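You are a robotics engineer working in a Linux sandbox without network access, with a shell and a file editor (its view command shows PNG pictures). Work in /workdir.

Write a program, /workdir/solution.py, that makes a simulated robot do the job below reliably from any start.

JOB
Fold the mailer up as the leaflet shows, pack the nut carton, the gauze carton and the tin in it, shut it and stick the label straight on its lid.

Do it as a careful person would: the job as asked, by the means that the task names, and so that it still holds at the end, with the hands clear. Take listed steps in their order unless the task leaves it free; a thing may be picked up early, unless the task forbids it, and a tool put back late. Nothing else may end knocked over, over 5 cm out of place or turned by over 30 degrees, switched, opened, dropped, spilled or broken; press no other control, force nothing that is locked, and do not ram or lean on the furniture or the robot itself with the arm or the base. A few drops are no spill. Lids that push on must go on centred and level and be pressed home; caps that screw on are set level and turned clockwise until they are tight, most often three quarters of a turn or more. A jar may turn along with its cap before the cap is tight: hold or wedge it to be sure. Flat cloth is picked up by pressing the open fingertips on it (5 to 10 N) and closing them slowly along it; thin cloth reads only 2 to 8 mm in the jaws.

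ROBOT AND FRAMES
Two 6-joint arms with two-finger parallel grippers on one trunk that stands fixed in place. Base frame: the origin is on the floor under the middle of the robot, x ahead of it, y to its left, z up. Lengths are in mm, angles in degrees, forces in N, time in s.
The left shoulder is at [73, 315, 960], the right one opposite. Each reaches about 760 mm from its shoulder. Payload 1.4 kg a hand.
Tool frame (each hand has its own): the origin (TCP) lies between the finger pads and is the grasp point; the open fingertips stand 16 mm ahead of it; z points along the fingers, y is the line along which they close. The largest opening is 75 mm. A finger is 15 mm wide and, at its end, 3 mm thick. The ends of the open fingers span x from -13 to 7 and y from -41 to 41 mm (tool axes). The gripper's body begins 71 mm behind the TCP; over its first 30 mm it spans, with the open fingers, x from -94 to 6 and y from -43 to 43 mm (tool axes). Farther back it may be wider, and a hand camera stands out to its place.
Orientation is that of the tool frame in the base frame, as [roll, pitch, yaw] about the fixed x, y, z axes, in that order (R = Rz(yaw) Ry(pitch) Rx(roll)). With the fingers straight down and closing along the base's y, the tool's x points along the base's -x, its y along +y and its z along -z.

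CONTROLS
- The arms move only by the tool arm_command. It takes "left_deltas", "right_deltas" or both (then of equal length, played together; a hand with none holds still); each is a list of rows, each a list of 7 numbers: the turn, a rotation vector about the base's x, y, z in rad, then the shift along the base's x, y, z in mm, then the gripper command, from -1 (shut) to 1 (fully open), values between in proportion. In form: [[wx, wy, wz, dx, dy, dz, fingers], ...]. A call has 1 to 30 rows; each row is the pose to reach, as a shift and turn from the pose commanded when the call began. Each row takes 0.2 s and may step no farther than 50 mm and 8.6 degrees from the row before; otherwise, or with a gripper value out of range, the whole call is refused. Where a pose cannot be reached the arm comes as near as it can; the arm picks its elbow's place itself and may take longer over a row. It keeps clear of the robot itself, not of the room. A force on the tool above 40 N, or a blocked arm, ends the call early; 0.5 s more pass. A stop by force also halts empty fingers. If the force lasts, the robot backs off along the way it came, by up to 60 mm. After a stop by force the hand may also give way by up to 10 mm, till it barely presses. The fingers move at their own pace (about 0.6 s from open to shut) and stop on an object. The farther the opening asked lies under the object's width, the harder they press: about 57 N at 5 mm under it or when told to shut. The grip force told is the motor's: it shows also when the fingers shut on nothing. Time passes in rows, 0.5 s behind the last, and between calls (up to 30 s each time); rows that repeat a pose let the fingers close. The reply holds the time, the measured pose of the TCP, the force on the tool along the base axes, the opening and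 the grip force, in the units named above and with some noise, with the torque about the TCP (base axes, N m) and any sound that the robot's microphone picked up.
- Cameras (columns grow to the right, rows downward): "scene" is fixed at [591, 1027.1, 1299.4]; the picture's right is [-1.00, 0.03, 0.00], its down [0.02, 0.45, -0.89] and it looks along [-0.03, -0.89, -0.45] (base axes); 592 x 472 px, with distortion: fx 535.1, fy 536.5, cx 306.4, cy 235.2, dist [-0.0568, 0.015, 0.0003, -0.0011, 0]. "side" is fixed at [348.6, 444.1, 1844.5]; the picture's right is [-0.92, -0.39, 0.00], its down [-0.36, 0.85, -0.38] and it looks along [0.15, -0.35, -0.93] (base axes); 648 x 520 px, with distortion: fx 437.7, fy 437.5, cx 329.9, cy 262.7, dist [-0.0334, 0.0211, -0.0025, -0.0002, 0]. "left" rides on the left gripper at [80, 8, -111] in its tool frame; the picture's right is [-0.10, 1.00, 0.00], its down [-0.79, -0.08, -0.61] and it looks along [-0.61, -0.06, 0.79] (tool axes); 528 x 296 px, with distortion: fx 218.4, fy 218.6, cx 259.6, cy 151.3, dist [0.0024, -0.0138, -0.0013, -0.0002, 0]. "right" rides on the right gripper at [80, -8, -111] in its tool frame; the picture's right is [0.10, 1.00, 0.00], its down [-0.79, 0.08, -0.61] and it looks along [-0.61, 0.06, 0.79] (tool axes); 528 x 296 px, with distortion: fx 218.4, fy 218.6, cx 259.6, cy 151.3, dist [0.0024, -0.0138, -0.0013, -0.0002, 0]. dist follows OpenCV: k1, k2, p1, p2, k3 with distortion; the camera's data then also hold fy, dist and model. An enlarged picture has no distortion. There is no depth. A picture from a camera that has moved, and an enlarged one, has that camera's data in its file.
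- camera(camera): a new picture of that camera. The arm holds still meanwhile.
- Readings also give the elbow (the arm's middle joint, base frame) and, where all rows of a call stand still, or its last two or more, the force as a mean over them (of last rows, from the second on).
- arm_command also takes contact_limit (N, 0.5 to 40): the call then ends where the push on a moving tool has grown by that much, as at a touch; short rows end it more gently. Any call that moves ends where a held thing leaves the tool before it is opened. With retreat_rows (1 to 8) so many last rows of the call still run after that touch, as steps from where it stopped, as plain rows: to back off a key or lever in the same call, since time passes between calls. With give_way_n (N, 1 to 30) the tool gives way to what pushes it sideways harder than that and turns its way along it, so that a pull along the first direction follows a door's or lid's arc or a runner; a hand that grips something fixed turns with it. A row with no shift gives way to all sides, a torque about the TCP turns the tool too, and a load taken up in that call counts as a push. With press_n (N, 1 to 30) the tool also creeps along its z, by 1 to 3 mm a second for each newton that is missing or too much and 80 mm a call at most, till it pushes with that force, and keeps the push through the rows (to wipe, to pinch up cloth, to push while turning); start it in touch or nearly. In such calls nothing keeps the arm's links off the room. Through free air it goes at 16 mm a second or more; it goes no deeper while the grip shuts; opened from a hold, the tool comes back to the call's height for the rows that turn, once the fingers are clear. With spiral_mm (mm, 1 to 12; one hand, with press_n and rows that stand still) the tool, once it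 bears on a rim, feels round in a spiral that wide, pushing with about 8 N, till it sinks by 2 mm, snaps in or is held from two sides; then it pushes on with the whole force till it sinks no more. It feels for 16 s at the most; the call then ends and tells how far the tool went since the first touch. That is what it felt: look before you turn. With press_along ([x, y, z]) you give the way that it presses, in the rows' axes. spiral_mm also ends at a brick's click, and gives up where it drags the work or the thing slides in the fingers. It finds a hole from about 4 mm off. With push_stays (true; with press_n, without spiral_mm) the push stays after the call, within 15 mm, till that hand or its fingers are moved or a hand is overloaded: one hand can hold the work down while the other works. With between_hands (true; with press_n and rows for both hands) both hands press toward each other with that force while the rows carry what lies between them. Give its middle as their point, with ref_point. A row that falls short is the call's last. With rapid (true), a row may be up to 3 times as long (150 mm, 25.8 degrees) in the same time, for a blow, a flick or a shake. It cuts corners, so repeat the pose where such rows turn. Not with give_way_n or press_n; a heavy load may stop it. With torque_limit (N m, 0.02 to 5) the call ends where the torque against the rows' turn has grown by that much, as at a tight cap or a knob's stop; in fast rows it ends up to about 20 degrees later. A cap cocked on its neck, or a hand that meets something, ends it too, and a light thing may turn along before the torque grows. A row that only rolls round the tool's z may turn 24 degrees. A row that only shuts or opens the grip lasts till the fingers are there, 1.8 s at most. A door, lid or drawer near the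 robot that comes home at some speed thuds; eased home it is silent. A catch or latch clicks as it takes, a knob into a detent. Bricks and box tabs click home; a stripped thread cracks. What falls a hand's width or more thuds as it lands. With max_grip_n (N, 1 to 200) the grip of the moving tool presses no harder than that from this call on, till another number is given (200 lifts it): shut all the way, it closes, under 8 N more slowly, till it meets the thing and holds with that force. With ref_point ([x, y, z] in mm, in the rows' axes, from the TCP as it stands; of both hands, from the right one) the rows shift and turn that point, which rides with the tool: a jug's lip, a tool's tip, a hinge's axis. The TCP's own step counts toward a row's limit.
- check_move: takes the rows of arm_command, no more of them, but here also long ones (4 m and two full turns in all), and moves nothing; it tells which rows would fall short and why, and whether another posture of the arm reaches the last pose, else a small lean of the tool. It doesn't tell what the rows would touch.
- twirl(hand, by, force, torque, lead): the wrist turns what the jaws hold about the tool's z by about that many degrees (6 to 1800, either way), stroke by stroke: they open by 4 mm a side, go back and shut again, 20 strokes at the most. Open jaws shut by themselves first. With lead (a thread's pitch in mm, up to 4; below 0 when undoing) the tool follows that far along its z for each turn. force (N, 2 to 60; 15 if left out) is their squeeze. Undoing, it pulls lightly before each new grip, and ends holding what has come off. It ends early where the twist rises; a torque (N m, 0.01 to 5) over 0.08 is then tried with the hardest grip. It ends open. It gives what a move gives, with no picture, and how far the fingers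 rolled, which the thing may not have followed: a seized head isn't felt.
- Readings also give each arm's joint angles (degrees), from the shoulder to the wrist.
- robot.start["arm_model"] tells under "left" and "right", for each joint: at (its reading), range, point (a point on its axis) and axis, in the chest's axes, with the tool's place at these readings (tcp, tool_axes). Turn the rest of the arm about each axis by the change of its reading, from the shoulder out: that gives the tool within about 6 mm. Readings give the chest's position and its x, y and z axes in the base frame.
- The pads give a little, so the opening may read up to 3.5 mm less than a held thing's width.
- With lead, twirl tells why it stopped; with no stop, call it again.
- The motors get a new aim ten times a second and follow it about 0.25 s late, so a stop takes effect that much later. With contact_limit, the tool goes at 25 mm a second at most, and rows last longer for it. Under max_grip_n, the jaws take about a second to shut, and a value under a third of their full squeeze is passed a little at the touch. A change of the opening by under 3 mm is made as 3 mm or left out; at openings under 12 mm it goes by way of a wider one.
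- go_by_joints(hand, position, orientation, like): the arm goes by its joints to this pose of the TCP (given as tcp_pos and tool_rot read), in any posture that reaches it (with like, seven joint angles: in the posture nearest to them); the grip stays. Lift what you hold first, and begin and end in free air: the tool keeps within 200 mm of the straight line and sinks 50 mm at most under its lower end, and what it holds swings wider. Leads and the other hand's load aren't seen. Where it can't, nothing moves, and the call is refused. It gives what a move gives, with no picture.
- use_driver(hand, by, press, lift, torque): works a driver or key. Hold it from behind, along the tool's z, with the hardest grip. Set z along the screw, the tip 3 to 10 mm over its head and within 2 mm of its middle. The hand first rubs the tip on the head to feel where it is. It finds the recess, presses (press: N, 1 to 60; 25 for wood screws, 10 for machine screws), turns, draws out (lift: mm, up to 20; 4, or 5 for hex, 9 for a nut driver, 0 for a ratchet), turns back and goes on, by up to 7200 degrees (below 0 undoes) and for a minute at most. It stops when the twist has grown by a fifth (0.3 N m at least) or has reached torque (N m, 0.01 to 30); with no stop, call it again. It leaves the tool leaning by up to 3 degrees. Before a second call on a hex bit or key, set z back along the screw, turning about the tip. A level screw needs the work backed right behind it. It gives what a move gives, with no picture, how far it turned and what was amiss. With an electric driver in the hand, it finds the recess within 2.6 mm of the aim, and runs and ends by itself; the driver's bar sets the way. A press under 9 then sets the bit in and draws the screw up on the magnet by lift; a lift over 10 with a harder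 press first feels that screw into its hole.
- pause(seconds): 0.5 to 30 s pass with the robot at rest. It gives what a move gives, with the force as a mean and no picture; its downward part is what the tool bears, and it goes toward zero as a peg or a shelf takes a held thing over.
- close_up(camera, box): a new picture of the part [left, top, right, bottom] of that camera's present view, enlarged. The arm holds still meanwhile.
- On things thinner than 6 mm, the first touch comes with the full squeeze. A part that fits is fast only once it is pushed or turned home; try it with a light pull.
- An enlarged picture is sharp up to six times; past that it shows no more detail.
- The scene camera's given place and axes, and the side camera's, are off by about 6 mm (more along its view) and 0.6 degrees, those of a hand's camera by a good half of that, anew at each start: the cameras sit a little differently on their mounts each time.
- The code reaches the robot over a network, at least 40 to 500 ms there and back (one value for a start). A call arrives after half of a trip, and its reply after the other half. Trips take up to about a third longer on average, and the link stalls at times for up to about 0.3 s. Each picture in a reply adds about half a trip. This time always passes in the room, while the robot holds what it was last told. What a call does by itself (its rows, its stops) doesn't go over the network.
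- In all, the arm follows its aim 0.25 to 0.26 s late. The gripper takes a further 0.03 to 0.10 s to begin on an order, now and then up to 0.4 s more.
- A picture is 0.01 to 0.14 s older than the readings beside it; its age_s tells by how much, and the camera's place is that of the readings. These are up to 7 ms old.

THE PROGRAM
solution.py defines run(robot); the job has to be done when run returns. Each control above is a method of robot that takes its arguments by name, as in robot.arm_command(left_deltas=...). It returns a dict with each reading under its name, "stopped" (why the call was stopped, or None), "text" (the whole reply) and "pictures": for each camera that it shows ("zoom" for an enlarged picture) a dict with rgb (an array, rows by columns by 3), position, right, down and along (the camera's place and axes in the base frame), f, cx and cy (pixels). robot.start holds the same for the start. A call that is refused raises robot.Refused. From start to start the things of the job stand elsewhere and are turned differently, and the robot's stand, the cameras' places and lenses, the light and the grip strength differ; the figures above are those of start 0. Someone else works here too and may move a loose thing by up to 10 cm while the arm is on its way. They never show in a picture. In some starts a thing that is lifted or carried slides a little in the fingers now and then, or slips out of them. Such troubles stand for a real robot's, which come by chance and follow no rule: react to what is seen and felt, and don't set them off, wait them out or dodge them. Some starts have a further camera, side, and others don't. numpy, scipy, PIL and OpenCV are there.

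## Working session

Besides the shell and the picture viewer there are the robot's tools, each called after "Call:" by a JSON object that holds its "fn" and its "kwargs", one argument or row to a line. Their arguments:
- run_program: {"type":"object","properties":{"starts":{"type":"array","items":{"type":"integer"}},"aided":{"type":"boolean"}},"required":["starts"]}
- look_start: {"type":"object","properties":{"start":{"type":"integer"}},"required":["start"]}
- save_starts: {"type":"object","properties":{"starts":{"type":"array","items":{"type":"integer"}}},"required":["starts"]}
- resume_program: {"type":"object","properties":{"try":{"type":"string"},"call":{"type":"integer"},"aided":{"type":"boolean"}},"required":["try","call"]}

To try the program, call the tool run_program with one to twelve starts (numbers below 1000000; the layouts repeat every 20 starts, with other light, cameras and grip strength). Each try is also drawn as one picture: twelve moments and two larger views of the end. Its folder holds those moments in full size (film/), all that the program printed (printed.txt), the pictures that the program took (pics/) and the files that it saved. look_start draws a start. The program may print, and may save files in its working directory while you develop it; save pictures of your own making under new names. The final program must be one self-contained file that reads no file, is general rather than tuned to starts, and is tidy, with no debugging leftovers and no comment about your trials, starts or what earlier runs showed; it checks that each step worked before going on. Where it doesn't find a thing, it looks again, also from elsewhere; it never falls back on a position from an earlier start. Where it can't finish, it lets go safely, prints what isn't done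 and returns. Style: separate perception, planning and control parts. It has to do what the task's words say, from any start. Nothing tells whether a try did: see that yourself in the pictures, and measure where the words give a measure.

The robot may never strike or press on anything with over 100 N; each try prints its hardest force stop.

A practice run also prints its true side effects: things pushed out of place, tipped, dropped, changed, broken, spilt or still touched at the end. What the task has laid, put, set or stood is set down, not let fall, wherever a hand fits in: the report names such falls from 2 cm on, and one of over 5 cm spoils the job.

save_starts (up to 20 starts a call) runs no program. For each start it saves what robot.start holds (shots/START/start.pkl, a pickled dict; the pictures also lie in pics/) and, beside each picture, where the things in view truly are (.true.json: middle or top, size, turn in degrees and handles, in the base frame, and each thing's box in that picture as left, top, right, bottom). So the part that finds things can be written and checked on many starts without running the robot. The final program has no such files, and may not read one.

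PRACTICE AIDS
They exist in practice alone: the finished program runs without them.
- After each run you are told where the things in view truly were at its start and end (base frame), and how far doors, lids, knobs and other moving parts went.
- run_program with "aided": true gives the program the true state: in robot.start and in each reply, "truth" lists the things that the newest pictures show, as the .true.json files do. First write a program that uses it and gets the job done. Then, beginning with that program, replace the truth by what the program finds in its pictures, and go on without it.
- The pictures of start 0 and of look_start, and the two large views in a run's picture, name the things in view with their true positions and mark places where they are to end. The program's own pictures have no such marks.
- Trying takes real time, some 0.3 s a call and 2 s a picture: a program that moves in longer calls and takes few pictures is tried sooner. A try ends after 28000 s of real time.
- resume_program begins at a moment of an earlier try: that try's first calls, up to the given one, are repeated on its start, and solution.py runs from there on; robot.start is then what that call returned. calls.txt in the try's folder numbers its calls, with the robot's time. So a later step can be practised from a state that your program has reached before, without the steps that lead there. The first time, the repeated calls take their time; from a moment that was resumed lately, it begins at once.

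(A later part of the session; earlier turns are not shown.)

```bash
cd /workdir && cat src/job.py
```

```text
ITEM_GRIP = 8.0
PARKED = (0, 8, 100, 45, 90, 0)
SURVEY = [(-22, 0, 85, 85, 90, 0), (8, -20, 110, 85, 90, 0), (28, 0, 85, 80, 90, 0), (52, 0, 85, 80, 90, 0)]
HOVERS = [(-60, 0, 130, .1, 0, 0, 75), (-30, 0, 60, .2, 0, 0, 0), (-60, 60, 110, .4, -.4, -60, 75),
          (-60, -60, 110, .4, .4, 60, 75), (30, 0, 90, .7, 0, 0, 0), (-100, 0, 50, 0, -.3, 70, 75), (0, 30, 60, .4, .3, -70, 75)]
BOX_PLACE = vec(392, 17, -88)
FRONT_EDGE = ('tilt', 'back'), 'front', (-40, -123.9), (.08, 1)
HOLDS = {'edge': [(0, 5, 85), (.3, 25, 85), (.6, 45, 85)], 'front': [(0, 40, 24), (.3, 60, 24), (.6, 78, 24)],
         'back': [(0, 150, 0), (.3, 195, 0)]}
FLAP_STATES = ((0, 0), (0, 20), (-3, 40), (-5, 60), (-7, 75), (-9, 91), (5, 77), (20, 62), (36, 47), (20, 47))


class Hands:
    """The single strokes of the two hands, and the looks between them."""

    def __init__(self, rig):
        self.rig, self.world = rig, rig.world
        self.planner, self.holding = Planner(self.world), set()

    def other_arm(self, hand):
        other = OTHER[hand]
        return self.planner.arm_cloud(other, self.rig.tool(other), self.rig.gap[other], self.rig.push[other])

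    def travel(self, hand, goal):
        rig = self.rig
        rig.regain(hand)
        for _ in range(2):
            way = self.planner.route(hand, rig.goal[hand], goal.pose, max(goal.gap, rig.opening(hand)), self.other_arm(hand))
            rig.move({hand: [Goal(link_frames(hand, q)[6], goal.gap) for q in way]}, speed=45, turn=8)
            if not rig.regain(hand):
                return

    def park(self, hand):
        """Take a hand that holds nothing out of the other one's way."""
        pose = link_frames(hand, PARKED)[6]
        if hand not in self.holding and apart(self.rig.goal[hand], pose)[0] > 20:
            self.travel(hand, Goal(pose, 0))

    def views(self, swing=0):
        """Pictures of the mailer from the fixed cameras and from the hands that are free."""
        rig, frames = self.rig, self.world.panels()
        points = np.vstack([apply(frames[name], PANEL_POINTS[name][::5]) for name in PANELS])
        middle = (points.min(0) + points.max(0)) / 2
        around = (points[:, None] + block(-35, 35, -35, 35, 0, 35)).reshape(-1, 3)
        free = [hand for hand in HANDS if hand not in self.holding]
        for hand in sorted(free, key=lambda h: rig.goal[h][2, 3]):
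            stroke = viewing(hand, middle, (swing - 55) * SIDE[hand], 46, 470)
            self.travel(hand, self.planner.choose(hand, *stroke, self.other_arm(hand))[1][0])
        return [rig.picture(camera, around) for camera in self.world.palettes if camera in free or camera not in HANDS]

    def look(self):
        self.see(self.views())

    def approach(self, hand, goal):
        self.travel(hand, goal)

    def see(self, views):
        return self.world.observe(views)

    def drag(self, places, table_edge):
        rig = self.rig
        paths = {hand: self.planner.choose(hand, *dragging(self.world, hand, places, table_edge))[1] for hand in HANDS}
        self.park('right')
        for hand in HANDS:
            self.approach(hand, paths[hand][0])
        rig.move({hand: path[1:4] for hand, path in paths.items()}, speed=5)
        rig.move({hand: path[4:-1] for hand, path in paths.items()}, speed=10)
        rig.move({hand: [Goal(rig.tool(hand)), path[-1]] for hand, path in paths.items()}, speed=10)
        self.world.may_have_slid(10, 5, places[-1])

    def pair(self, hand, options, path, spots, force):
        """Plan a stroke, and a hold for the other hand that keeps clear of it."""
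        other, planner = OTHER[hand], self.planner
        away = self.world.ground[:3, 0] * SIDE[other] - UP
        spot = apply(self.world.ground, (*spots[0][1:], CARD))
        kept_free, plans = planner.arm_cloud(other, placed(aim(away, -UP), spot), 0), []
        for extent in (40, 90, 1000):
            try:
                cost, work = planner.choose(hand, options, path, kept_free[np.linalg.norm(kept_free - spot, axis=1) < extent])
                held = [g for g in work if not g.alone]
                more, hold = planner.choose(other, *holding(self.world, other, spots, force, [g.folds for g in held[::2]]),
                                            planner.swept(hand, held))
            except Failed:
                continue
            plans.append((cost + more, work, hold[:4]))
            if more < 1.5:
                break
        if not plans:
            raise Failed('no room for both hands')
        return min(plans, key=lambda plan: plan[0])[1:]

    def hold(self, hand, hold):
        self.park(OTHER[hand])
        self.approach(hand, hold[0])
        self.rig.move({hand: hold[1:2]}, speed=8)
        self.rig.settle(hand)
        self.rig.move({hand: hold[2:]}, speed=5)
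        self.holding.add(hand)

    def let_go(self, hand, hold):
        self.rig.move({hand: [hold[-1].pose] + hold[-2::-1]}, speed=10)
        self.holding.discard(hand)

    def pry(self, hand, force, angle):
        """Lift the blank's front edge while the other hand holds the back wall, so that the back crease yields."""
        rig, other = self.rig, OTHER[hand]
        work, hold = self.pair(hand, *prying(self.world, *FRONT_EDGE, force, angle), HOLDS['edge'], 20)
        self.hold(other, hold)
        self.travel(hand, work[0])
        for _ in range(4):
            rig.move({hand: work[1:2]}, speed=10)
            rig.move({hand: work[2:4]}, speed=2)
            rig.move({hand: work[4:]}, speed=3)
            rig.wait(8)
            self.trace('pry', hand)
            if not rig.met_nothing(hand):
                rig.move({hand: [work[5], Goal(frame(p=-2.5 * work[5].push) @ work[5].pose), work[0]]}, speed=8)
                break
            rig.move({hand: [Goal(frame(p=30 * UP) @ rig.goal[hand]), work[0]]}, speed=12)
        self.let_go(other, hold)
        self.world.expect('back', 8, 6)
        self.world.expect('tilt', 4, 6)

    def take(self, hand, angle=62):
        """Grip the front wall by its raised edge, which bends the back crease; set the base down and bend the front one."""
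        rig, other = self.rig, OTHER[hand]
        states = [dict(tilt=a, back=max(a, 30), front=angle - a) for a in np.linspace(angle, 0, 4)[1:]]
        states += [dict(tilt=0, back=30, front=a) for a in (85, 108, 85, 64)]
        work, hold = self.pair(hand, *taking(self.world, *FRONT_EDGE, 5, angle, states), HOLDS['edge'], 20)
        self.hold(other, hold)
        self.travel(hand, work[0])
        rig.move({hand: work[1:2]}, speed=10)
        rig.move({hand: work[2:10] + [Goal(work[10].pose, CARD), work[10]]}, speed=4, dwell=3, max_grip_n=40)
        rig.wait(6)
        for crease in FRONT_EDGE[0]:
            self.world.expect(crease, angle)
        self.check_grip(hand, CARD, 'front wall')
        self.let_go(other, hold)
        self.park(other)
        rig.move({hand: [Goal(g.pose, 0, -3 * UP) for g in work[11:-2]]}, speed=5)
        rig.wait(10)
        self.trace('front', hand)
        rig.move({hand: work[-2:] + [Goal(work[-1].pose, 36)]}, speed=5, dwell=3)
        rig.move({hand: [work[-1].pose @ frame(p=-45 * UP)]}, speed=10)
        for name, value in ('tilt', 25), ('back', 25), ('front', 56):
            self.world.expect(name, value)

    def crease(self, hand, work, name):
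        """Play a stroke that overfolds a crease, with a rest at its peak."""
        rig = self.rig
        top = max(range(len(work)), key=lambda i: work[i].folds.get(name, -90))
        self.approach(hand, work[0])
        for i in range(1, top + 1, 4):
            rig.move({hand: work[i:min(i + 4, top + 1)]}, speed=6)
            self.trace(name, hand)
        rig.wait(10)
        self.trace('peak', hand)
        rig.move({hand: work[top + 1:]}, speed=8)
        self.world.expect(name, 0.59 * work[top].folds[name], 10)

    def sweep(self, hand, wall, angle, squeeze):
        work, hold = self.pair(hand, *sweeping(self.world, wall, angle, squeeze), HOLDS[wall], 20)
        self.hold(OTHER[hand], hold)
        self.world.expect('tilt', 0)
        self.crease(hand, work, wall)
        self.let_go(OTHER[hand], hold)
        self.world.expect('tilt', self.world.folds['back'] * (self.world.folds['back'] < 45), 4)
        for tag in ACROSS:
            self.world.expect(wall + '_ear' + tag, -5)

    def plan(self, hand, stroke):
        self.park(OTHER[hand])
        return self.planner.choose(hand, *stroke, self.other_arm(hand))[1]

    def grasp(self, hand, wall, states):
        rig, work = self.rig, self.plan(hand, grasping(self.world, hand, wall, states))
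        self.approach(hand, work[0])
        rig.move({hand: work[1:2]}, speed=8)
        rig.settle(hand)
        rig.move({hand: [Goal(work[1].pose, 0)]}, dwell=6, max_grip_n=40)
        self.check_grip(hand, CARD, wall + ' wall')
        rig.move({hand: [Goal(work[1].pose, 0, -8 * UP), Goal(work[2].pose, 0, -8 * UP)]}, speed=4, turn=3)
        for name, angle in states[0].items():
            self.world.expect(name, angle, 3)
        self.world.may_have_slid(3, 2)
        self.holding.add(hand)

    def release(self, hand, back=70):
        """Stop pushing, open the fingers if they grip, and draw back."""
        rig, opening = self.rig, self.rig.opening(hand)
        rig.move({hand: [rig.tool(hand)]})
        if 0.8 < opening < 20 and all(rig.grip(hand, 36) < 31 for _ in range(2)):
            raise Failed(f'the {hand} hand does not open')
        self.holding.discard(hand)
        for pose in rig.goal[hand] @ frame(p=-back * UP), frame(p=back * UP) @ rig.goal[hand]:
            if self.planner.reaches(hand, pose):
                return rig.move({hand: [pose]}, speed=10)

    def check_grip(self, hand, width, what):
        self.trace(f'grip {self.rig.opening(hand)}', hand)
        if not max(1, width - 5) < self.rig.opening(hand) < width + 3:
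            raise Failed(f'the {what} is not in the fingers')

    def shift(self, hand, place):
        """Carry the gripped mailer to this place."""
        rig, start = self.rig, self.world.ground
        poses = [blend(start, place, s) @ inverse(start) @ rig.goal[hand] for s in np.linspace(0, 1, 5)]
        rig.move({hand: [frame(p=6 * UP) @ P for P in poses] + [poses[-1], Goal(poses[-1], 0, -8 * UP)]}, speed=10)
        self.world.may_have_slid(4, 2, place)

    def turn(self, hand, name, angle):
        self.crease(hand, self.plan(hand, turning(self.world, name, angle)), name)

    def raise_flap(self, hand, tag):
        """The other hand, which grips the mailer, rolls it aside, and brings it down again once a finger is under the flap."""
        rig, other, work = self.rig, OTHER[hand], self.plan(hand, raising(self.world, tag))
        held = carrying(self.world, rig.goal[other], 'base', [{}] + [{'roll': g.folds['roll']} for g in work])[1:]
        rig.move({other: [rig.goal[other], held[0]]}, speed=5, turn=3)
        self.trace('lifted', other)
        self.travel(hand, work[0])
        rig.move({hand: work[1:3]}, speed=5)
        self.trace('under', hand)
        for i in range(3, len(work) - 4):
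            rig.move({hand: [work[i]], other: [Goal(held[i], 0, -np.interp(i, (3, 6, 8), (3, 12, 6)) * UP)]}, speed=4, turn=2)
            self.trace('lower', hand)
        rig.wait(6)
        rig.move({hand: work[-4:]}, speed=8)
        self.world.expect('outer' + tag, 48)

    def roll(self, hand, tag):
        rig, work = self.rig, self.plan(hand, rolling(self.world, tag))
        self.travel(hand, work[0])
        for i in range(1, len(work) - 1, 4):
            rig.move({hand: work[i:min(i + 4, len(work) - 1)]}, speed=5)
            self.trace('roll', hand)
        rig.sounds.clear()
        deep = work[-2].pose
        raised = frame(p=8 * UP) @ deep
        rig.move({hand: [Goal(deep, 28), Goal(raised, 9.0, 3 * UP)]}, speed=1, dwell=4, max_grip_n=200)
        self.trace(f'pinch {rig.opening(hand)}', hand)
        rig.move({hand: [Goal(raised, 9.0, -8 * UP)]}, dwell=4)
        self.trace(f'press {rig.opening(hand)}', hand)
        self.release(hand, 100)
        for name in work[-1].folds:
            self.world.expect(name, 90, 8)
        for force in 9, 13:
            if rig.sounds.count('click') < 2:
                self.press(hand, (82 * ACROSS[tag], 0, 74), 0, force)
        return rig.sounds.count('click')

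    def press(self, hand, spot, gap, force):
        work = self.plan(hand, pressing(self.world, hand, *spot, gap, force, 0))
        self.hold(hand, work)
        self.trace('pressing', hand)
        self.let_go(hand, work)

    def pack(self, hand, name, pose):
        rig = self.rig
        work = self.plan(hand, packing(self.world, name, pose))
        self.travel(hand, work[0])
        rig.move({hand: work[1:2]}, speed=12)
        rig.settle(hand)
        rig.move({hand: work[2:3]}, speed=5)
        self.trace(f'grip {rig.grip(hand, 0, ITEM_GRIP)}', hand)
        self.planner.laden.add(hand)
        rig.move({hand: [work[3].pose]}, speed=12)
        self.travel(hand, Goal(work[4].pose, 0))
        rig.move({hand: [work[5].pose]}, speed=8)
        rig.settle(hand)
        rig.move({hand: [work[6].pose, work[7].pose]}, speed=4)
        self.trace(f'set {rig.opening(hand)}', hand)
        rig.grip(hand, work[7].gap)
        self.planner.laden.remove(hand)
        rig.move({hand: [frame(p=24 * UP) @ work[7].pose, work[4].pose]}, speed=8)

    def crease_flap(self, hand):
        """Fold the tuck flap in the grip while the lid stands, and start the lid's crease with it."""
        rig = self.rig
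        work = self.plan(hand, grasping(self.world, hand, 'tuck', [dict(lid=a, tuck=t) for a, t in FLAP_STATES]))
        self.travel(hand, work[0])
        rig.move({hand: work[1:2]}, speed=8)
        rig.settle(hand)
        rig.grip(hand, 0, 40)
        self.check_grip(hand, CARD, 'tuck flap')
        rig.move({hand: work[2:8]}, speed=5, turn=4)
        rig.wait(10)
        rig.move({hand: work[8:]}, speed=5, turn=4)
        self.release(hand)
        self.world.expect('tuck', 51, 6)
        self.world.expect('lid', 13, 6)

    def tuck_in(self, hand):
        rig, world, other = self.rig, self.world, OTHER[hand]
        work = self.plan(hand, tucking(world, hand))
        self.travel(hand, work[0])
        rig.move({hand: work[1:]}, speed=5)
        rig.wait(10)
        self.trace('dipped', hand)
        world.expect('lid', 44)
        world.expect('tuck', 120)
        self.holding = {hand}
        rig.move({other: [rig.tool(other), frame(p=(0, 15 * SIDE[other], 25)) @ rig.tool(other)]}, speed=8)
        press = self.plan(other, closing(world, other, (55 * SIDE[hand], 190), (44, 55, 65, 76, 86), 2.5))
        self.travel(other, press[0])
        rig.move({other: press[1:-3]}, speed=4)
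        self.trace('pressed', other)
        rig.move({hand: [rig.goal[hand] @ frame(p=-back * UP) for back in (20, 60)]}, speed=3)
        rig.move({other: press[-3:-2]}, speed=4)
        self.trace('down', other)
        rig.move({other: press[-2:]}, speed=8)
        self.holding.clear()
        world.expect('lid', 78)
        world.expect('tuck', 99)

    def press_lid(self, hand, force):
        work = self.plan(hand, closing(self.world, hand, (0, 212), (min(self.world.folds['lid'], 82), 86, 90), force))
        self.approach(hand, work[0])
        self.rig.move({hand: work[1:-2]}, speed=4)
        self.rig.wait(10)
        self.rig.move({hand: work[-2:]}, speed=6)
        self.world.expect('lid', 90)
        self.world.expect('tuck', 89)

    def peel(self, hand, label):
        """Take the label off the feeder. Returns how the fingers were turned against it."""
        rig, work = self.rig, self.plan(hand, peeling(label))
        self.travel(hand, work[0])
        rig.settle(hand)
        rig.move({hand: work[1:2]}, speed=4)
        rig.settle(hand)
        rig.grip(hand, 0, 40)
        rig.move({hand: work[2:]}, speed=4)
        self.planner.laden.add(hand)
        return label[:3, :3].T @ work[1].pose[:3, :3]

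    def lay(self, hand, held):
        """Lay the label on the lid; the other hand holds it down while the fingers draw out."""
        rig, other, work = self.rig, OTHER[hand], self.plan(hand, laying(self.world, held))
        self.approach(hand, work[0])
        rig.move({hand: work[1:]}, speed=4)
        self.holding.add(hand)
        self.planner.laden.remove(hand)
        hold = self.plan(other, pressing(self.world, other, *(LABEL_SPOT + (0, 13, -1)), 0, 6, 25))
        self.hold(other, hold)
        rig.grip(hand, 8)
        rig.move({hand: [rig.goal[hand] @ frame(p=-45 * UP)]}, speed=2)
        self.holding.remove(hand)
        self.let_go(other, hold)


class Job(Hands):
    """The steps of the job, each checked and, if need be, repeated."""

    def __init__(self, rig):
        super().__init__(rig)
        self.found, self.table_edge, self.home = {}, None, None

    def until(self, done, what, *attempts, ready=None):
        """Make attempts, with a look after each, until the step is done. One that is called off because the mailer
        has been moved is made anew."""
        kept, todo, moves, reason = set(self.holding), list(attempts), 0, ''
        while not done():
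            if not todo:
                raise Failed(what + reason)
            attempt = todo.pop(0)
            try:
                if ready:
                    ready()
                attempt()
            except Failed as failure:
                self.trace(f'FAILED {failure}', 'left')
                reason, moves = f' ({failure})', moves + isinstance(failure, Moved)
                if isinstance(failure, Moved) and moves < 3:
                    todo.insert(0, attempt)
                for hand in sorted(set(HANDS) - kept, key=lambda h: h in self.holding):
                    with suppress(Failed):
                        self.release(hand, 50)
            self.world.may_have_slid(3, 2)
            self.look()

    def past(self, name, angle):
        return lambda: self.world.folds[name] >= angle

    def survey(self):
        rig, world, views = self.rig, self.world, []
        for pair in zip(SURVEY, SURVEY[::-1]):
            rig.move({hand: [Goal(link_frames(hand, s)[6], 0) for s in np.linspace(joints_for(hand, rig.goal[hand]), q, 5)]
                      for hand, q in zip(HANDS, pair)}, speed=45, turn=8, dwell=3)
            views += [rig.picture(hand) for hand in HANDS]
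        views += [rig.picture(camera) for camera in rig.cameras if camera not in HANDS]
        if not survey_blank(world, views):
            raise Failed('the flat mailer is not to be seen')
        self.map_table(views)
        middle = np.clip(world.ground[:3, 3], (390, -60, 0), (440, 60, TABLE))
        tips = []
        for hand in HANDS:
            rig.goal[hand] = rig.tool(hand)
        for hand, hover in product(HANDS, HOVERS):
            with suppress(Failed):
                self.travel(hand, self.plan(hand, hovering(hand, middle, *hover))[0])
                if hover[2] == 60:
                    gap = hover[-1] / 2 + 15
                    tips.append(rig.picture(hand, apply(rig.tool(hand), [(6, -gap, -5), (6, gap, 45)])))
                    world.observe_fingertips(tips[-1])
                views.append(rig.picture(hand))
                world.observe(views[-1:])
        world.observe(views, 4, afresh=True)
        for view in tips:
            world.observe_fingertips(view)
        self.map_table(views[:2 * len(SURVEY)])
        return views, tips

    def map_table(self, views):
        views = [self.world.adopt(view) for view in views if view.camera in HANDS]
        colours = mosaic(views, TABLE)
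        self.table_edge, leaflet = find_table_edge(colours, self.world.ground), find_leaflet(colours)
        if leaflet is not None:
            self.planner.avoid('leaflet', leaflet)
        self.find_things(views)
        gauze, tin, nut = (self.found[name][:3, 3] for name in ITEMS)
        across = np.degrees(np.arctan2(*(tin - nut)[1::-1])) + 90
        self.planner.avoid('board', apply(flat_frame(*gauze[:2], across), LADEN_BOARD))
        self.planner.avoid('feeder', apply(self.found['label'], FEEDER))

    def near(self, place, mm, degrees):
        return lambda: all(np.less(apart(self.world.ground, flat_frame(*place)), (mm, degrees)))

    def drag_home(self):
        way = self.planner.way_home(self.home, self.table_edge)
        parts = int(np.ceil((len(way) - 1) / 7))
        self.drag(way[:1 + int(np.ceil((len(way) - 1) / parts))], self.table_edge)

    def carry(self, place):
        hand = 'left' if self.world.ground[1, 3] + place[1] > -60 else 'right'
        upright = dict(tilt=0, front=88)
        self.grasp(hand, 'front', [upright, dict(upright, place=tuple(place))])
        self.shift(hand, flat_frame(*place))
        self.release(hand)

    def bring(self, place, mm=16, degrees=7):
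        """Bring the mailer back to this place if it has strayed from it."""
        move = partial(self.carry, place) if self.world.folds['front'] > 40 else self.drag_home
        self.until(self.near(place, mm, degrees), 'the mailer does not come into reach', *[move] * 4)

    def centre_blank(self):
        self.home = self.planner.home()
        self.until(self.near(self.home, 40, 20), 'the flat mailer does not come into reach', *[self.drag_home] * 12)
        with suppress(Failed):
            self.bring(self.home, 8, 3)
        if not self.near(self.home, 8, 3)():
            self.home = self.world.x[[0, 1, 5]]

    def raise_long_walls(self):
        until = partial(self.until, ready=partial(self.bring, self.home, 20, 9))
        until(self.past('back', 3.5), 'the front edge does not lift', *(partial(self.pry, 'left', force, 33) for force in (8, 9, 10)))
        until(self.past('front', 25), 'the front wall is not caught', *[partial(self.take, 'left')] * 4)
        until(self.past('front', 82), 'the front wall does not stay up',
              *(partial(self.sweep, 'left', 'front', *how) for how in ((150, 4), (156, 6), (162, 8))))
        until(self.past('back', 68), 'the back wall does not stay up',
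              *(partial(self.sweep, 'left', 'back', angle, 0) for angle in (148, 150, 146)))

    def fold_in(self, hand, name, angle):
        self.until(self.past(name, 72), f'the {name} does not stay folded',
                   *(partial(self.turn, hand, name, angle + more) for more in (0, 5, 10)))

    def grasp_wall(self, hand, wall, *later):
        upright = {'tilt': 0, wall: 88}
        self.grasp(hand, wall, [{**upright, **state} for state in ({}, *later)])
        self.look()

    def lock_side(self, hand, tag):
        world, names = self.world, [name + tag for name in ('outer', 'top', 'inner')]
        self.until(self.past(names[0], 30), 'the side flap does not rise', *[partial(self.raise_flap, hand, tag)] * 3)
        self.until(lambda: sum(world.folds[name] for name in names) > 258, 'the side wall does not lock',
                   *[partial(self.roll, hand, tag)] * 3)
        for name, angle in zip(names + ['front_ear' + tag, 'back_ear' + tag], (89.7, 83, 96.5, 89.5, 89.5)):
            world.expect(name, angle, 0.5)

    def build_left_side(self):
        self.grasp_wall('right', 'front')
        self.fold_in('left', 'front_earL', 154)
        self.release('right')
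        self.world.expect('front', None, 4)
        self.look()
        self.grasp_wall('right', 'back', dict(roll=12))
        self.fold_in('left', 'back_earL', 156)
        self.lock_side('left', 'L')
        self.release('right')
        self.look()

    def build_right_side(self):
        y = np.clip(self.planner.solids['feeder'][:, 1].max() + 335, self.home[1], self.home[1] + 120)
        place = HOME[0], y, -92
        self.grasp_wall('left', 'front', dict(place=place, roll=-16))
        self.shift('left', flat_frame(*place))
        self.look()
        self.fold_in('right', 'back_earR', 150)
        self.fold_in('right', 'front_earR', 148)
        self.lock_side('right', 'R')
        self.shift('left', flat_frame(*BOX_PLACE))
        self.release('left')
        self.look()

    def pack_items(self):
        def attempt(name, hand, aside):
            self.bring(BOX_PLACE + (0, aside, 0), 20 if aside else 60)
            self.pack(hand, name, self.locate(hand, name))

        for name in ITEMS:
            ways = ('left', 0), ('left', -45), ('left', 0), ('right', 0), ('left', -70)
            self.until(partial(self.is_packed, name), f'the {name} is not packed', *(partial(attempt, name, *way) for way in ways))

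    def fold_wings(self):
        self.bring(BOX_PLACE)
        for hand, name in ('right', 'wingR'), ('left', 'wingL'):
            self.grasp_wall(OTHER[hand], 'front')
            self.fold_in(hand, name, 150)
            self.release(OTHER[hand])
            self.look()

    def shut_lid(self):
        world = self.world
        self.bring(BOX_PLACE)
        self.hold('right', self.plan('right', pressing(world, 'right', 81, 20, 74, 0, 11, 35, [dict(lid=a) for a in (0, 45, 88)]))[:3])
        self.until(self.past('tuck', 38), 'the tuck flap does not stay folded', *[partial(self.crease_flap, 'left')] * 2)

        def bend():
            angles = [world.folds['lid'], 28, 40, 55, 70, 80, 64, 50]
            self.crease('left', self.plan('left', closing(world, 'left', (15, 216), angles, 1.5)), 'lid')
        self.until(self.past('lid', 35), 'the lid does not stay bent', bend, bend)
        self.until(lambda: world.folds['lid'] > 62, 'the tuck flap does not go in', partial(self.tuck_in, 'left'))
        self.until(self.past('lid', 89), 'the lid does not stay shut', *(partial(self.press_lid, 'right', force) for force in (6, 9)))

    def stick_label(self):
        self.lay('right', self.peel('right', self.locate('right', 'label')))
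        for y in -24, 32, 4:
            self.press('left', LABEL_SPOT + (0, y, -1), 36, 8)
        self.look()

    STEPS = (survey, centre_blank, raise_long_walls, build_left_side, build_right_side, pack_items, fold_wings, shut_lid,
             stick_label)

    def work(self):
        for number, step in enumerate(self.STEPS):
            try:
                step(self)
            except (Failed, self.rig.robot.Refused) as failure:
                print(f'Stopped: {failure}. Not done:', ', '.join(s.__name__.replace('_', ' ') for s in self.STEPS[number:]))
                for hand in HANDS:
                    with suppress(Failed, self.rig.robot.Refused):
                        self.release(hand)
                return


def run(robot):
    Job(Rig(robot, World())).work()
```

```bash
cd /workdir && cat src/geo.py src/model.py src/see.py
```

```text
import re
from contextlib import suppress
from functools import lru_cache, partial
from heapq import heappop, heappush
from itertools import count, product

import cv2
import numpy as np
from scipy.ndimage import maximum_filter
from scipy.optimize import least_squares, nnls
from scipy.spatial import ConvexHull
from scipy.spatial.transform import Rotation

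TABLE = 740.0
UP = np.array([0.0, 0.0, 1.0])


def vec(*v):
    return np.array(v, float)


def unit(v):
    v = np.asarray(v, float)
    return v / np.linalg.norm(v)


def rot(axis, degrees):
    return cv2.Rodrigues(unit(axis) * np.radians(degrees))[0]


def rot_of(rotvec):
    return cv2.Rodrigues(np.asarray(rotvec, float))[0]


def rotvec_of(R):
    return Rotation.from_matrix(R).as_rotvec()


def frame(R=None, p=None):
    T = np.eye(4)
    if R is not None:
        T[:3, :3] = R
    if p is not None:
        T[:3, 3] = p
    return T


def about(pivot, axis, degrees):
    R = rot(axis, degrees)
    return frame(R, pivot - R @ pivot)


def inverse(T):
    return frame(T[:3, :3].T, -T[:3, :3].T @ T[:3, 3])


def apply(T, points):
    return np.asarray(points, float) @ T[:3, :3].T + T[:3, 3]


def flat_frame(x, y, yaw, z=TABLE):
    return frame(rot(UP, yaw), (x, y, z))


def yaw_of(T):
    return np.degrees(np.arctan2(T[1, 0], T[0, 0]))


def wrap(a, period=360.0):
    return (a + period / 2) % period - period / 2


def blend(A, B, s):
    return frame(rot_of(s * rotvec_of(B[:3, :3] @ A[:3, :3].T)) @ A[:3, :3], (1 - s) * A[:3, 3] + s * B[:3, 3])


def apart(A, B):
    """Distance (mm) and angle (degrees) between two poses."""
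    return (np.linalg.norm(A[:3, 3] - B[:3, 3]),
            np.degrees(np.linalg.norm(rotvec_of(B[:3, :3] @ A[:3, :3].T))))


def aim(z, x):
    """Tool orientation with the fingers along z and the camera's side towards x."""
    z = unit(z)
    y = unit(np.cross(z, x))
    return np.column_stack([np.cross(y, z), y, z])


BASE = {'left': vec(60, 300, 960), 'right': vec(60, -300, 960)}
SIDE = {'left': 1.0, 'right': -1.0}
LIMITS = np.array([[-148, 173], [-88, 118], [2, 175], [-88, 88], [2, 178], [-118, 118]], float)
UPPER, FORE, FORE_BEND, WRIST = 264.0, np.hypot(245, 60), np.arctan2(60, 245), 74.0
WRIST_IN_TOOL = vec(-44, 0, -166.3)


def joints_for(hand, T):
    """Joint angles (degrees) that put the tool at T, or None out of reach."""
    w = apply(T, WRIST_IN_TOOL) - BASE[hand]
    swing = np.arctan2(w[1], w[0])
    c, s = np.cos(swing), np.sin(swing)
    R = np.array([[c, s, 0], [-s, c, 0], [0, 0, 1]]) @ T[:3, :3]
    pitch = np.arctan2(-R[2, 2], R[0, 2])
    yaw = np.arcsin(np.clip(R[1, 2], -1, 1))
    roll = np.arctan2(R[1, 0], R[1, 1])
    r = np.hypot(w[0], w[1]) - 20 - WRIST * np.cos(pitch)
    z = w[2] + WRIST * np.sin(pitch)
    bend = (r * r + z * z - UPPER ** 2 - FORE ** 2) / (2 * UPPER * FORE)
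    if abs(bend) > 1:
        return None
    bend = np.arccos(bend)
    q2 = np.arctan2(r, z) - np.arctan2(FORE * np.sin(bend), UPPER + FORE * np.cos(bend))
    q3 = bend + FORE_BEND
    q4 = pitch - q2 - (q3 - np.pi / 2)
    k = SIDE[hand]
    return np.degrees([-k * swing, q2, q3, q4, np.pi / 2 + k * yaw, -k * roll])


def link_frames(hand, q):
    """Frames after each of the six joints, then the tool's."""
    k = SIDE[hand]
    steps = [(BASE[hand], UP, -k * q[0]), ((20, 0, 0), (0, 1, 0), q[1]), ((0, 0, UPPER), (0, 1, 0), q[2] - 90),
             ((245, 0, 60), (0, 1, 0), q[3]), ((WRIST, 0, 0), UP, k * (q[4] - 90)), ((0, 0, 0), (1, 0, 0), -k * q[5])]
    T, out = np.eye(4), []
    for p, axis, angle in steps:
        T = T @ frame(rot(axis, angle), p)
        out.append(T)
    return out + [T @ frame(rot((0, 1, 0), 90), (166.3, 0, -44))]


CARD = 3.0


def _mirrored(half):
    return half + [(-x, y) for x, y in half[::-1]]


def _panels():
    """name: (parent, point on the crease, direction in which the panel leaves it, outline, indices of creased edges)."""
    ear = [(85, 56.8), (129.7, 56.8), (133.6, 60.7), (133.6, 106.2), (108.9, 120.3), (85, 122)]
    panels = {
        'base': (None, (0, 0), (1, 0), _mirrored([(88.3, -54.1), (88.3, 54.1)]), (0, 1, 2, 3)),
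        'front': ('base', (0, -54.1), (0, -1), _mirrored([(1e-3, -113), (5.4, -114.5), (9.4, -118.5), (10.9, -123.9),
                                                          (85, -123.9), (85, -54.1)]), (4, 5, 6)),
        'back': ('base', (0, 54.1), (0, 1), _mirrored([(85, 54.1), (85, 125.2)]), (0, 1, 2, 3)),
        'lid': ('back', (0, 125.2), (0, 1), _mirrored([(77, 125.2), (77, 229)]), (0, 1, 2, 3)),
        'tuck': ('lid', (0, 229), (0, 1), _mirrored([(71.9, 229), (71.9, 270.6), (70.3, 278.6), (65.5, 286),
                                                     (58.4, 290.7), (50.2, 292.4)]), (11,)),
    }
    for tag, k in (('L', -1), ('R', 1)):
        sided = {
            'front_ear': ('front', 85, [(x, -y) for x, y in ear], (5,)),
            'back_ear': ('back', 85, ear, (5,)),
            'outer': ('base', 88.3, [(88.3, -55), (159.2, -55), (159.2, 55), (88.3, 55)], (1, 3)),
            'top': ('outer' + tag, 159.2, [(159.2, -51), (166.1, -51), (166.1, 51), (159.2, 51)], (1, 3)),
            'inner': ('top' + tag, 166.1, [(166.1, -51), (233, -47.9), (233, -38.5), (235.8, -37), (235.8, -19),
                                           (233, -17.5), (233, 17.5), (235.8, 19), (235.8, 37), (233, 38.5),
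                                           (233, 47.9), (166.1, 51)], (11,)),
            'wing': ('lid', 77, [(77, 126.8), (86.5, 128), (96.8, 131.7), (107.2, 137.7), (117.3, 146.3),
                                 (127.5, 157.2), (137.7, 170.3), (137.7, 199.7), (77, 221.3)], (8,)),
        }
        for name, (parent, x0, outline, creased) in sided.items():
            panels[name + tag] = (parent, (k * x0, 0), (k, 0), [(k * x, y) for x, y in outline], creased)
    return panels


PANELS = _panels()
CREASES = [name for name in PANELS if name != 'base']


def resting_edge(folds, tag):
    """How far out on this side the mailer touches the table."""
    return 90.0 if folds.get('outer' + tag, 0.0) > 10 else 236.0


def panel_frames(base, folds):
    """For each panel, the frame that takes its points in the flat blank to where they are. Beside the creases'
    angles, folds may hold the tilt by which the whole mailer has rocked back on its back crease, its roll to one
    side (to the right if positive), and another place (x, y, yaw) for it."""
    if 'place' in folds:
        base = flat_frame(*folds['place'])
    roll = folds.get('roll', 0.0)
    if roll:
        base = base @ about(vec(np.sign(roll) * resting_edge(folds, 'LR'[int(roll > 0)]), 0, 0), (0, 1, 0), roll)
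    frames = {'base': base @ about(vec(*PANELS['back'][1], CARD / 2), (-1, 0, 0), folds.get('tilt', 0.0))}
    for name in CREASES:
        parent, point, out = PANELS[name][:3]
        frames[name] = frames[parent] @ about(vec(*point, CARD / 2), (out[1], -out[0], 0), folds.get(name, 0.0))
    return frames


def crease_line(frames, crease):
    """A point on a crease, and the axis about which its panel folds up."""
    F, (_, point, out) = frames[crease], PANELS[crease][:3]
    return apply(F, (*point, CARD / 2)), F[:3, :3] @ (out[1], -out[0], 0)


BOARD, ITEM_HEIGHT = 10.0, 17.0
LABEL_LEVEL = TABLE + 75
ITEMS = {'gauze carton': (52, 44), 'tin': (48, 48), 'nut carton': (42, 72)}


def block(x0, x1, y0, y1, z0, z1):
    return np.array([(x, y, z) for x in (x0, x1) for y in (y0, y1) for z in (z0, z1)], float)


FEEDER, LADEN_BOARD = block(-60, 60, -20, 100, -75, 0), block(-60, 60, -120, 120, 0, BOARD + ITEM_HEIGHT)


def hand_solids(hand, gap):
    """Convex pieces of a gripper (corner points, tool frame): fingers first, then body and camera."""
    sections = [(16, -3.5, 2), (-9, -21, 5.5), (-35, -45, 16), (-49, -62, 22), (-62, -93, 22)]
    solids = []
    for k in (-1, 1):
        rings = [[(x, k * (gap / 2 + y), z) for x in (back, 6.5) for y in (0, thick)] for z, back, thick in sections]
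        solids += [np.array(a + b, float) for a, b in zip(rings, rings[1:])]
    wide = max(43, gap / 2 + 22)
    y = 8 * SIDE[hand]
    return solids + [block(-94, 6.5, -wide, wide, -71, -60), block(-88, 4, -43, 43, -90, -71),
                     block(-94, -12, -32, 32, -200, -90), block(-12, 80, y - 6, y + 6, -128, -116),
                     block(74, 106, y - 13, y + 13, -138, -105)]


ARM_SOLIDS = [(1, block(-35, 35, -38, 38, -35, 300)), (2, block(-35, 280, -38, 38, 20, 95)),
              (2, block(-50, 70, -55, 55, -45, 115)), (3, block(-30, 105, -35, 35, -30, 100))]
FOOT_SOLIDS = [block(-50, 60, -55, 55, -70, 40), block(-150, 65, -300, 100, -130, -65)]
MOUNTS = {}


class View:
    """A picture with its camera; pose takes camera axes (right, down, along) to the base frame."""

    def __init__(self, picture, camera=None, postures=None):
        self.rgb, self.camera, self.postures = picture['rgb'], camera, postures
        u, _, vt = np.linalg.svd(np.column_stack([picture['right'], picture['down'], picture['along']]))
        self.pose = self.given = frame(u @ vt, picture['position'])
        if camera in BASE:
            self.mount = MOUNTS[camera]
        self.f = vec(picture['f'], picture.get('fy', picture['f']))
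        self.centre = vec(picture['cx'], picture['cy'])
        self.dist = np.array(picture.get('dist', np.zeros(5)), float)
        self.size = vec(self.rgb.shape[1], self.rgb.shape[0])
        self.mask = np.zeros(self.rgb.shape[:2], np.uint8)

    def develop(self, mat, card_tint):
        """Work out the colours relative to the mat's, their slopes, and how much each pixel is tinted like card."""
        self.colour = (cv2.GaussianBlur(self.rgb.astype(np.float32), (0, 0), 0.7) / mat).astype(np.float32)
        red = self.colour[..., 0] + 0.3
        level = cv2.GaussianBlur(cv2.dilate(red, np.ones((9, 9))), (0, 0), 2)
        tint = cv2.GaussianBlur(tint_of(self.colour), (0, 0), 0.7) / np.float32(card_tint)
        self.slope_x, self.slope_y = (np.dstack([cv2.Sobel(red, -1, *d, scale=1 / 8) / level,
                                                 cv2.Sobel(tint, -1, *d, scale=0.3 / 8)]) for d in ((1, 0), (0, 1)))
        self.card = np.clip((tint - 0.4) / 0.3, 0, 1)

    def project(self, points, pose=None):
        c = apply(inverse(self.pose if pose is None else pose), points)
        n = np.clip(c[..., :2] / np.maximum(c[..., 2:], 5.0), -20, 20)
        x, y = n[..., 0], n[..., 1]
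        r2 = np.minimum(x * x + y * y, 2.2)
        k1, k2, p1, p2 = self.dist[:4]
        xs, ys = np.clip(x, -1.5, 1.5), np.clip(y, -1.5, 1.5)
        bent = np.stack([2 * p1 * xs * ys + p2 * (r2 + 2 * xs * xs), p1 * (r2 + 2 * ys * ys) + 2 * p2 * xs * ys], -1)
        return (n * (1 + k1 * r2 + k2 * r2 * r2)[..., None] + bent) * self.f + self.centre

    def rays(self, pixels):
        K = np.array([[self.f[0], 0, self.centre[0]], [0, self.f[1], self.centre[1]], [0, 0, 1]])
        n = cv2.undistortPoints(np.asarray(pixels, float).reshape(-1, 1, 2), K, self.dist)[:, 0]
        return np.column_stack([n, np.ones(len(n))]) @ self.pose[:3, :3].T

    def on_level(self, pixels, z):
        d = self.rays(pixels)
        return self.pose[:3, 3] + d * ((z - self.pose[2, 3]) / np.minimum(d[:, 2], -1e-3))[:, None]

    def inside(self, pixels, border=2):
        return ((pixels >= border) & (pixels <= self.size - 1 - border)).all(-1)

    def sees(self, points):
        """The pixels of these points, and whether they are in the picture and not behind the robot."""
        pixels = self.project(points)
        ahead = (points - self.pose[:3, 3]) @ self.pose[:3, 2] > 25
        return pixels, ahead & self.inside(pixels) & (sample(self.mask, pixels) == 0)


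def tint_of(colour):
    return np.log((colour[..., 0] + 0.3) / (colour[..., 2] + 0.3))


def sample(image, pixels):
    p = np.asarray(pixels, np.float32)
    if not p.size:
        return np.zeros(p.shape[:-1] + image.shape[2:])
    flat = p.reshape(-1, p.shape[-2] if p.ndim > 2 else 1, 2)
    out = cv2.remap(image, flat[..., 0], flat[..., 1], cv2.INTER_LINEAR, borderMode=cv2.BORDER_REPLICATE)
    return out.reshape(p.shape[:-1] + image.shape[2:])


GOOD_FIT = 0.42
SEARCH_ORDER = ['back'] + [name for name in CREASES if name not in ('back', 'topL', 'topR')]
TELLTALES = {'back': ('base', 'tuck', 'lid'), 'lid': ('tuck',), 'front': ('front_earL', 'front_earR'), 'outerL': ('topL', 'innerL'),
             'outerR': ('topR', 'innerR')}
MAP_CELL = 6.0
TABLE_MAP = np.dstack([*np.mgrid[-90:1050:MAP_CELL, -660:660:MAP_CELL], np.full((190, 220), TABLE)])
WORK_AREA = (np.abs(TABLE_MAP[..., 0] - 530) < 200) & (np.abs(TABLE_MAP[..., 1]) < 450)
BLANK_MAP = np.min(list(OUTLINE_MAPS.values()), 0)


def off_blank(place, points):
    """How far points on the table lie outside the flat blank in this place."""
    flat = apply(inverse(place), points)[..., :2] - MAP_ORIGIN
    within = np.clip(flat, 0, (679, 629))
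    return sample(BLANK_MAP, within) + np.linalg.norm(flat - within, axis=-1)


def colours_at(views, cells):
    seen = [(view, *view.sees(TABLE_MAP[cells])) for view in views]
    return np.vstack([sample(view.rgb, pixels)[shown] for view, pixels, shown in seen]).astype(float)


def find_palette(views, place=None):
    """The mat's colour in one camera's views, and the card's tint beside it; None if they show too little. Without the
    flat blank's place, the mat is taken to be the greyer half of the table."""
    if place is None:
        colours = colours_at(views, WORK_AREA)
        ranked = colours[np.argsort(tint_of(colours / 128))]
        mat, card = (ranked[int(a * len(ranked)):int(b * len(ranked))] for a, b in ((.15, .45), (.8, .95)))
    else:
        off = off_blank(place, TABLE_MAP)
        mat, card = colours_at(views, WORK_AREA & (off > 25) & (off < 150)), colours_at(views, off < -12)
    if min(len(mat), len(card)) < 150:
        return None
    mat = np.median(mat, 0) + 1
    return mat, max(0.1, np.median(tint_of(card / mat)))


def find_blank(views):
    """The flat blank's place, and the places in which the single views show it; None if it is not found."""
    yaws, reach = np.arange(0, 360, 5), int(330 / MAP_CELL)
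    patch = np.dstack([*np.mgrid[-reach:reach + 1, -reach:reach + 1] * MAP_CELL, np.zeros((2 * reach + 1,) * 2)])
    offs = [off_blank(flat_frame(0, 0, yaw), patch) for yaw in yaws]
    stencils = [np.float32((off < 1) - 1.0 * ((off > 1) & (off < 35))) for off in offs]
    matches = []
    for view in views:
        pixels, shown = view.sees(TABLE_MAP)
        evidence = (2 * sample(view.card, pixels) - 1) * (shown & (TABLE_MAP[..., 0] > 230))
        matches.append(np.array([cv2.matchTemplate(evidence, s, cv2.TM_CCORR) / np.abs(s).sum() for s in stencils]))
    window = dict(size=(5, 19, 19), mode=('wrap', 'nearest', 'nearest'))
    total = sum(maximum_filter(match, **window) + 0.2 * match for match in matches)
    near = maximum_filter(total == total.max(), **window)

    def place(scores):
        turn, i, j = np.unravel_index(scores.argmax(), scores.shape)
        return flat_frame(*TABLE_MAP[i + reach, j + reach, :2], wrap(yaws[turn]))
    singles = [(view, place(match * near)) for view, match in zip(views, matches) if match[near].max() > 0.4]
    return (place(total), singles) if len(singles) > 1 else None


def survey_blank(world, views):
    """Find the flat blank in the first views, and with it the cameras' colours and errors. Returns whether it was found."""
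    by_camera = {view.camera: [v for v in views if v.camera == view.camera] for view in views}
    world.palettes = {camera: find_palette(by_camera[camera]) for camera in HANDS}
    found = find_blank([world.adopt(view) for view in views if view.camera in HANDS])
    if found is None:
        return False
    world.may_have_slid(30, 10, found[0])
    spots = vec((-170, -20, CARD), (170, -20, CARD), (0, 220, CARD))
    for view, pixels in [(view, view.project(apply(place, spots))) for view, place in found[1]]:
        world.observe_spots(view, spots, pixels, 4.0)
    world.observe([view for view, _ in found[1]])
    palettes = {camera: find_palette([world.adopt(v) for v in own], world.ground) for camera, own in by_camera.items()}
    world.palettes.update({camera: palette for camera, palette in palettes.items() if palette})
    used = [view for view, _ in found[1]]
    world.observe([world.adopt(view) for view in views if view.camera in world.palettes and view not in used])
    return True


def likeness(world, views, folds=None, panels=PANELS, slack=0.5):
    """For each panel, how well its cut edges show within this many mm of the model's, and over how many samples."""
    frames, total = world.panels(**(folds or {})), np.zeros((len(PANELS), 2))
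    which = np.array([name in panels for name in PANELS])[EDGE_PANEL]
    for view in views:
        *edges, seen = world.edges_in(view, frames, which)
        if seen.any():
            points, pixels, normals, cut = (values[seen] for values in edges)
            reach = 0.7 + slack * view.f[0] / np.linalg.norm(points - view.pose[:3, 3], axis=1)[:, None]
            strength = edge_strength(view, pixels, normals, cut, np.linspace(-reach, reach + np.maximum(cut, 0)[:, None], 9)[..., 0].T).max(1)
            card = sample(view.card, pixels - (reach + 2) * normals)
            merit = np.tanh(strength / 0.06) * (0.3 + 0.7 * card) + 0.3 * card - 0.65 - (points[:, 2] < TABLE - 4)
            np.add.at(total, EDGE_PANEL[which][seen], np.column_stack([merit, np.ones(len(merit))]))
    return total.T


def fold_choices(world, name):
    """The states to try for one crease, and the panels that tell them apart."""
    if name == 'back':
        return ([dict(back=a, tilt=a) for a in np.arange(0, 45, 1.0)] + [dict(back=a, tilt=0) for a in np.arange(30, 125, 1.0)]), PANELS
    if name.startswith('inner'):
        return [{'top' + name[-1]: 0.46 * a, name: 0.54 * a} for a in range(0, 190, 3)], [name]
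    if name == 'lid' and world.doubt('tuck') + world.folds['tuck'] > 15:
        return [dict(lid=a, tuck=t) for a in range(-12, 99, 3) for t in (0, *range(36, 130, 9))], carried_by(name)
    low, high = (-40, 130) if 'ear' in name else (-8, 104) if name.startswith('outer') else (-15, 130)
    return [{name: a} for a in np.arange(low, high, 2.5)], [name] if name.startswith('outer') else carried_by(name)


def find_place(world, views, folds):
    """The place near the known one in which the mailer, so folded, covers nothing but card in the views."""
    frames, ground = world.panels(**folds), world.ground
    points = np.vstack([apply(frames[name], np.insert(EDGE_POINT - 4 * EDGE_NORMAL, 2, 1.5, 1)[EDGE_PANEL == i][::3])
                        for i, name in enumerate(PANELS)])
    shifts = np.mgrid[-120:121:8, -120:121:8, :1].reshape(3, -1).T
    best = (-np.inf, ground)
    for turn in range(-48, 49, 4):
        turned = about(ground[:3, 3], UP, turn)
        scores = -0.02 * (np.linalg.norm(shifts, axis=1) + abs(turn))
        for view in views:
            pixels, shown = view.sees(apply(turned, points) + shifts[:, None])
            scores += np.where(shown, sample(view.card, pixels), 0.8).sum(1)
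        best = max(best, (scores.max(), frame(p=shifts[scores.argmax()]) @ turned @ ground), key=lambda pair: pair[0])
    return best[1]


def track_mailer(world, views, former):
    """Fit the mailer to the views, whether it has been folded as expected or is nearer its former folds, and also if
    it has been moved. Returns whether the fit is good."""
    for name in ANGLES:
        world.expect(name, None, np.hypot(world.doubt(name), 1.0))
    prior, expected = (world.x, world.cov), world.folds
    unsure = [name.replace('tilt', 'back') for name in ANGLES if world.doubt(name) > 3.5]

    def fit(place, folds, spread):
        world.x, world.cov = prior[0].copy(), prior[1].copy()
        world.may_have_slid(spread, spread / 2, place)
        for name, angle in folds.items():
            world.expect(name, angle, min(world.doubt(name) + abs(angle - expected[name]), 10 if name.startswith('top') else 1.5 * spread))
        world.observe(views, 4)

    def search(name):
        states, panels = fold_choices(world, name)

        def merit(state):
            surprise = min(abs(state.get(name, world.folds[name]) - folds[name]) for folds in (expected, former))
            return likeness(world, views, state, panels, 1.5)[0].sum() - 3 * bool(state) - min(surprise, 40) / (8 if name in unsure else 3)
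        for crease, angle in max([{}] + states, key=merit).items():
            world.expect(crease, angle)

    def refine(place, folds):
        fit(place, folds, 4)
        for searched in unsure, ():
            score, samples = likeness(world, views)
            poor = [name for name, bad in zip(PANELS, score < 0.33 * samples - 1) if bad]
            for name in SEARCH_ORDER:
                if name in searched or set(poor) & {name, *TELLTALES.get(name, ())}:
                    search(name)
            fit(world.ground, world.folds, 1.5)
        score, samples = likeness(world, views).sum(1)
        return score, score / max(samples, 100), world.x, world.cov
    results = [refine(world.ground, expected)]
    rocked = [dict(former, back=a, tilt=a) for a in (12, 25) if former['back'] < 45]
    for folds in [former, expected] + rocked:
        if max(result[1] for result in results) < GOOD_FIT:
            world.x, world.cov = prior
            results.append(refine(find_place(world, [world.adopt(view) for view in views], folds), folds))
    _, share, world.x, world.cov = max(results, key=lambda result: result[0])
    if share < GOOD_FIT / 2:
        world.x, world.cov = prior
    return share


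def mosaic(views, level):
    """The colours on the table's map, as most of the views show them if all that they show lay at this level."""
    seen = [(view, *view.sees(TABLE_MAP + (level - TABLE) * UP)) for view in views]
    colours = np.ma.array([sample(view.colour, pixels) for view, pixels, _ in seen],
                          mask=[np.dstack([~shown] * 3) for _, _, shown in seen])
    return np.ma.median(colours, 0).filled(1).astype(np.float32)


def find_table_edge(colours, blank):
    """Where the table ends towards the robot: a rim's width before the mat does."""
    beside = (np.abs(TABLE_MAP[..., 1]) < 480) & (off_blank(blank, TABLE_MAP) > 10)
    rim = ((tint_of(colours) > 0.15) & beside).sum(1) > 0.6 * beside.sum(1)
    x = TABLE_MAP[:, 0, 0]
    return x[rim & (x < 450)].max(initial=BASE['left'][0]) - 10


def find_leaflet(colours):
    """The solid that the leaflet's stand fills, or None."""
    white = cv2.morphologyEx(np.uint8((colours.min(2) > 1.15) & (tint_of(colours) < 0.06)), cv2.MORPH_OPEN, np.ones((2, 25)))
    if white.sum() < 100:
        return None
    foot = cv2.boxPoints(cv2.minAreaRect(np.float32(TABLE_MAP[white > 0][:, :2])))
    return np.array([(*corner, TABLE + z) for corner in foot for z in (0, 250)])
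```

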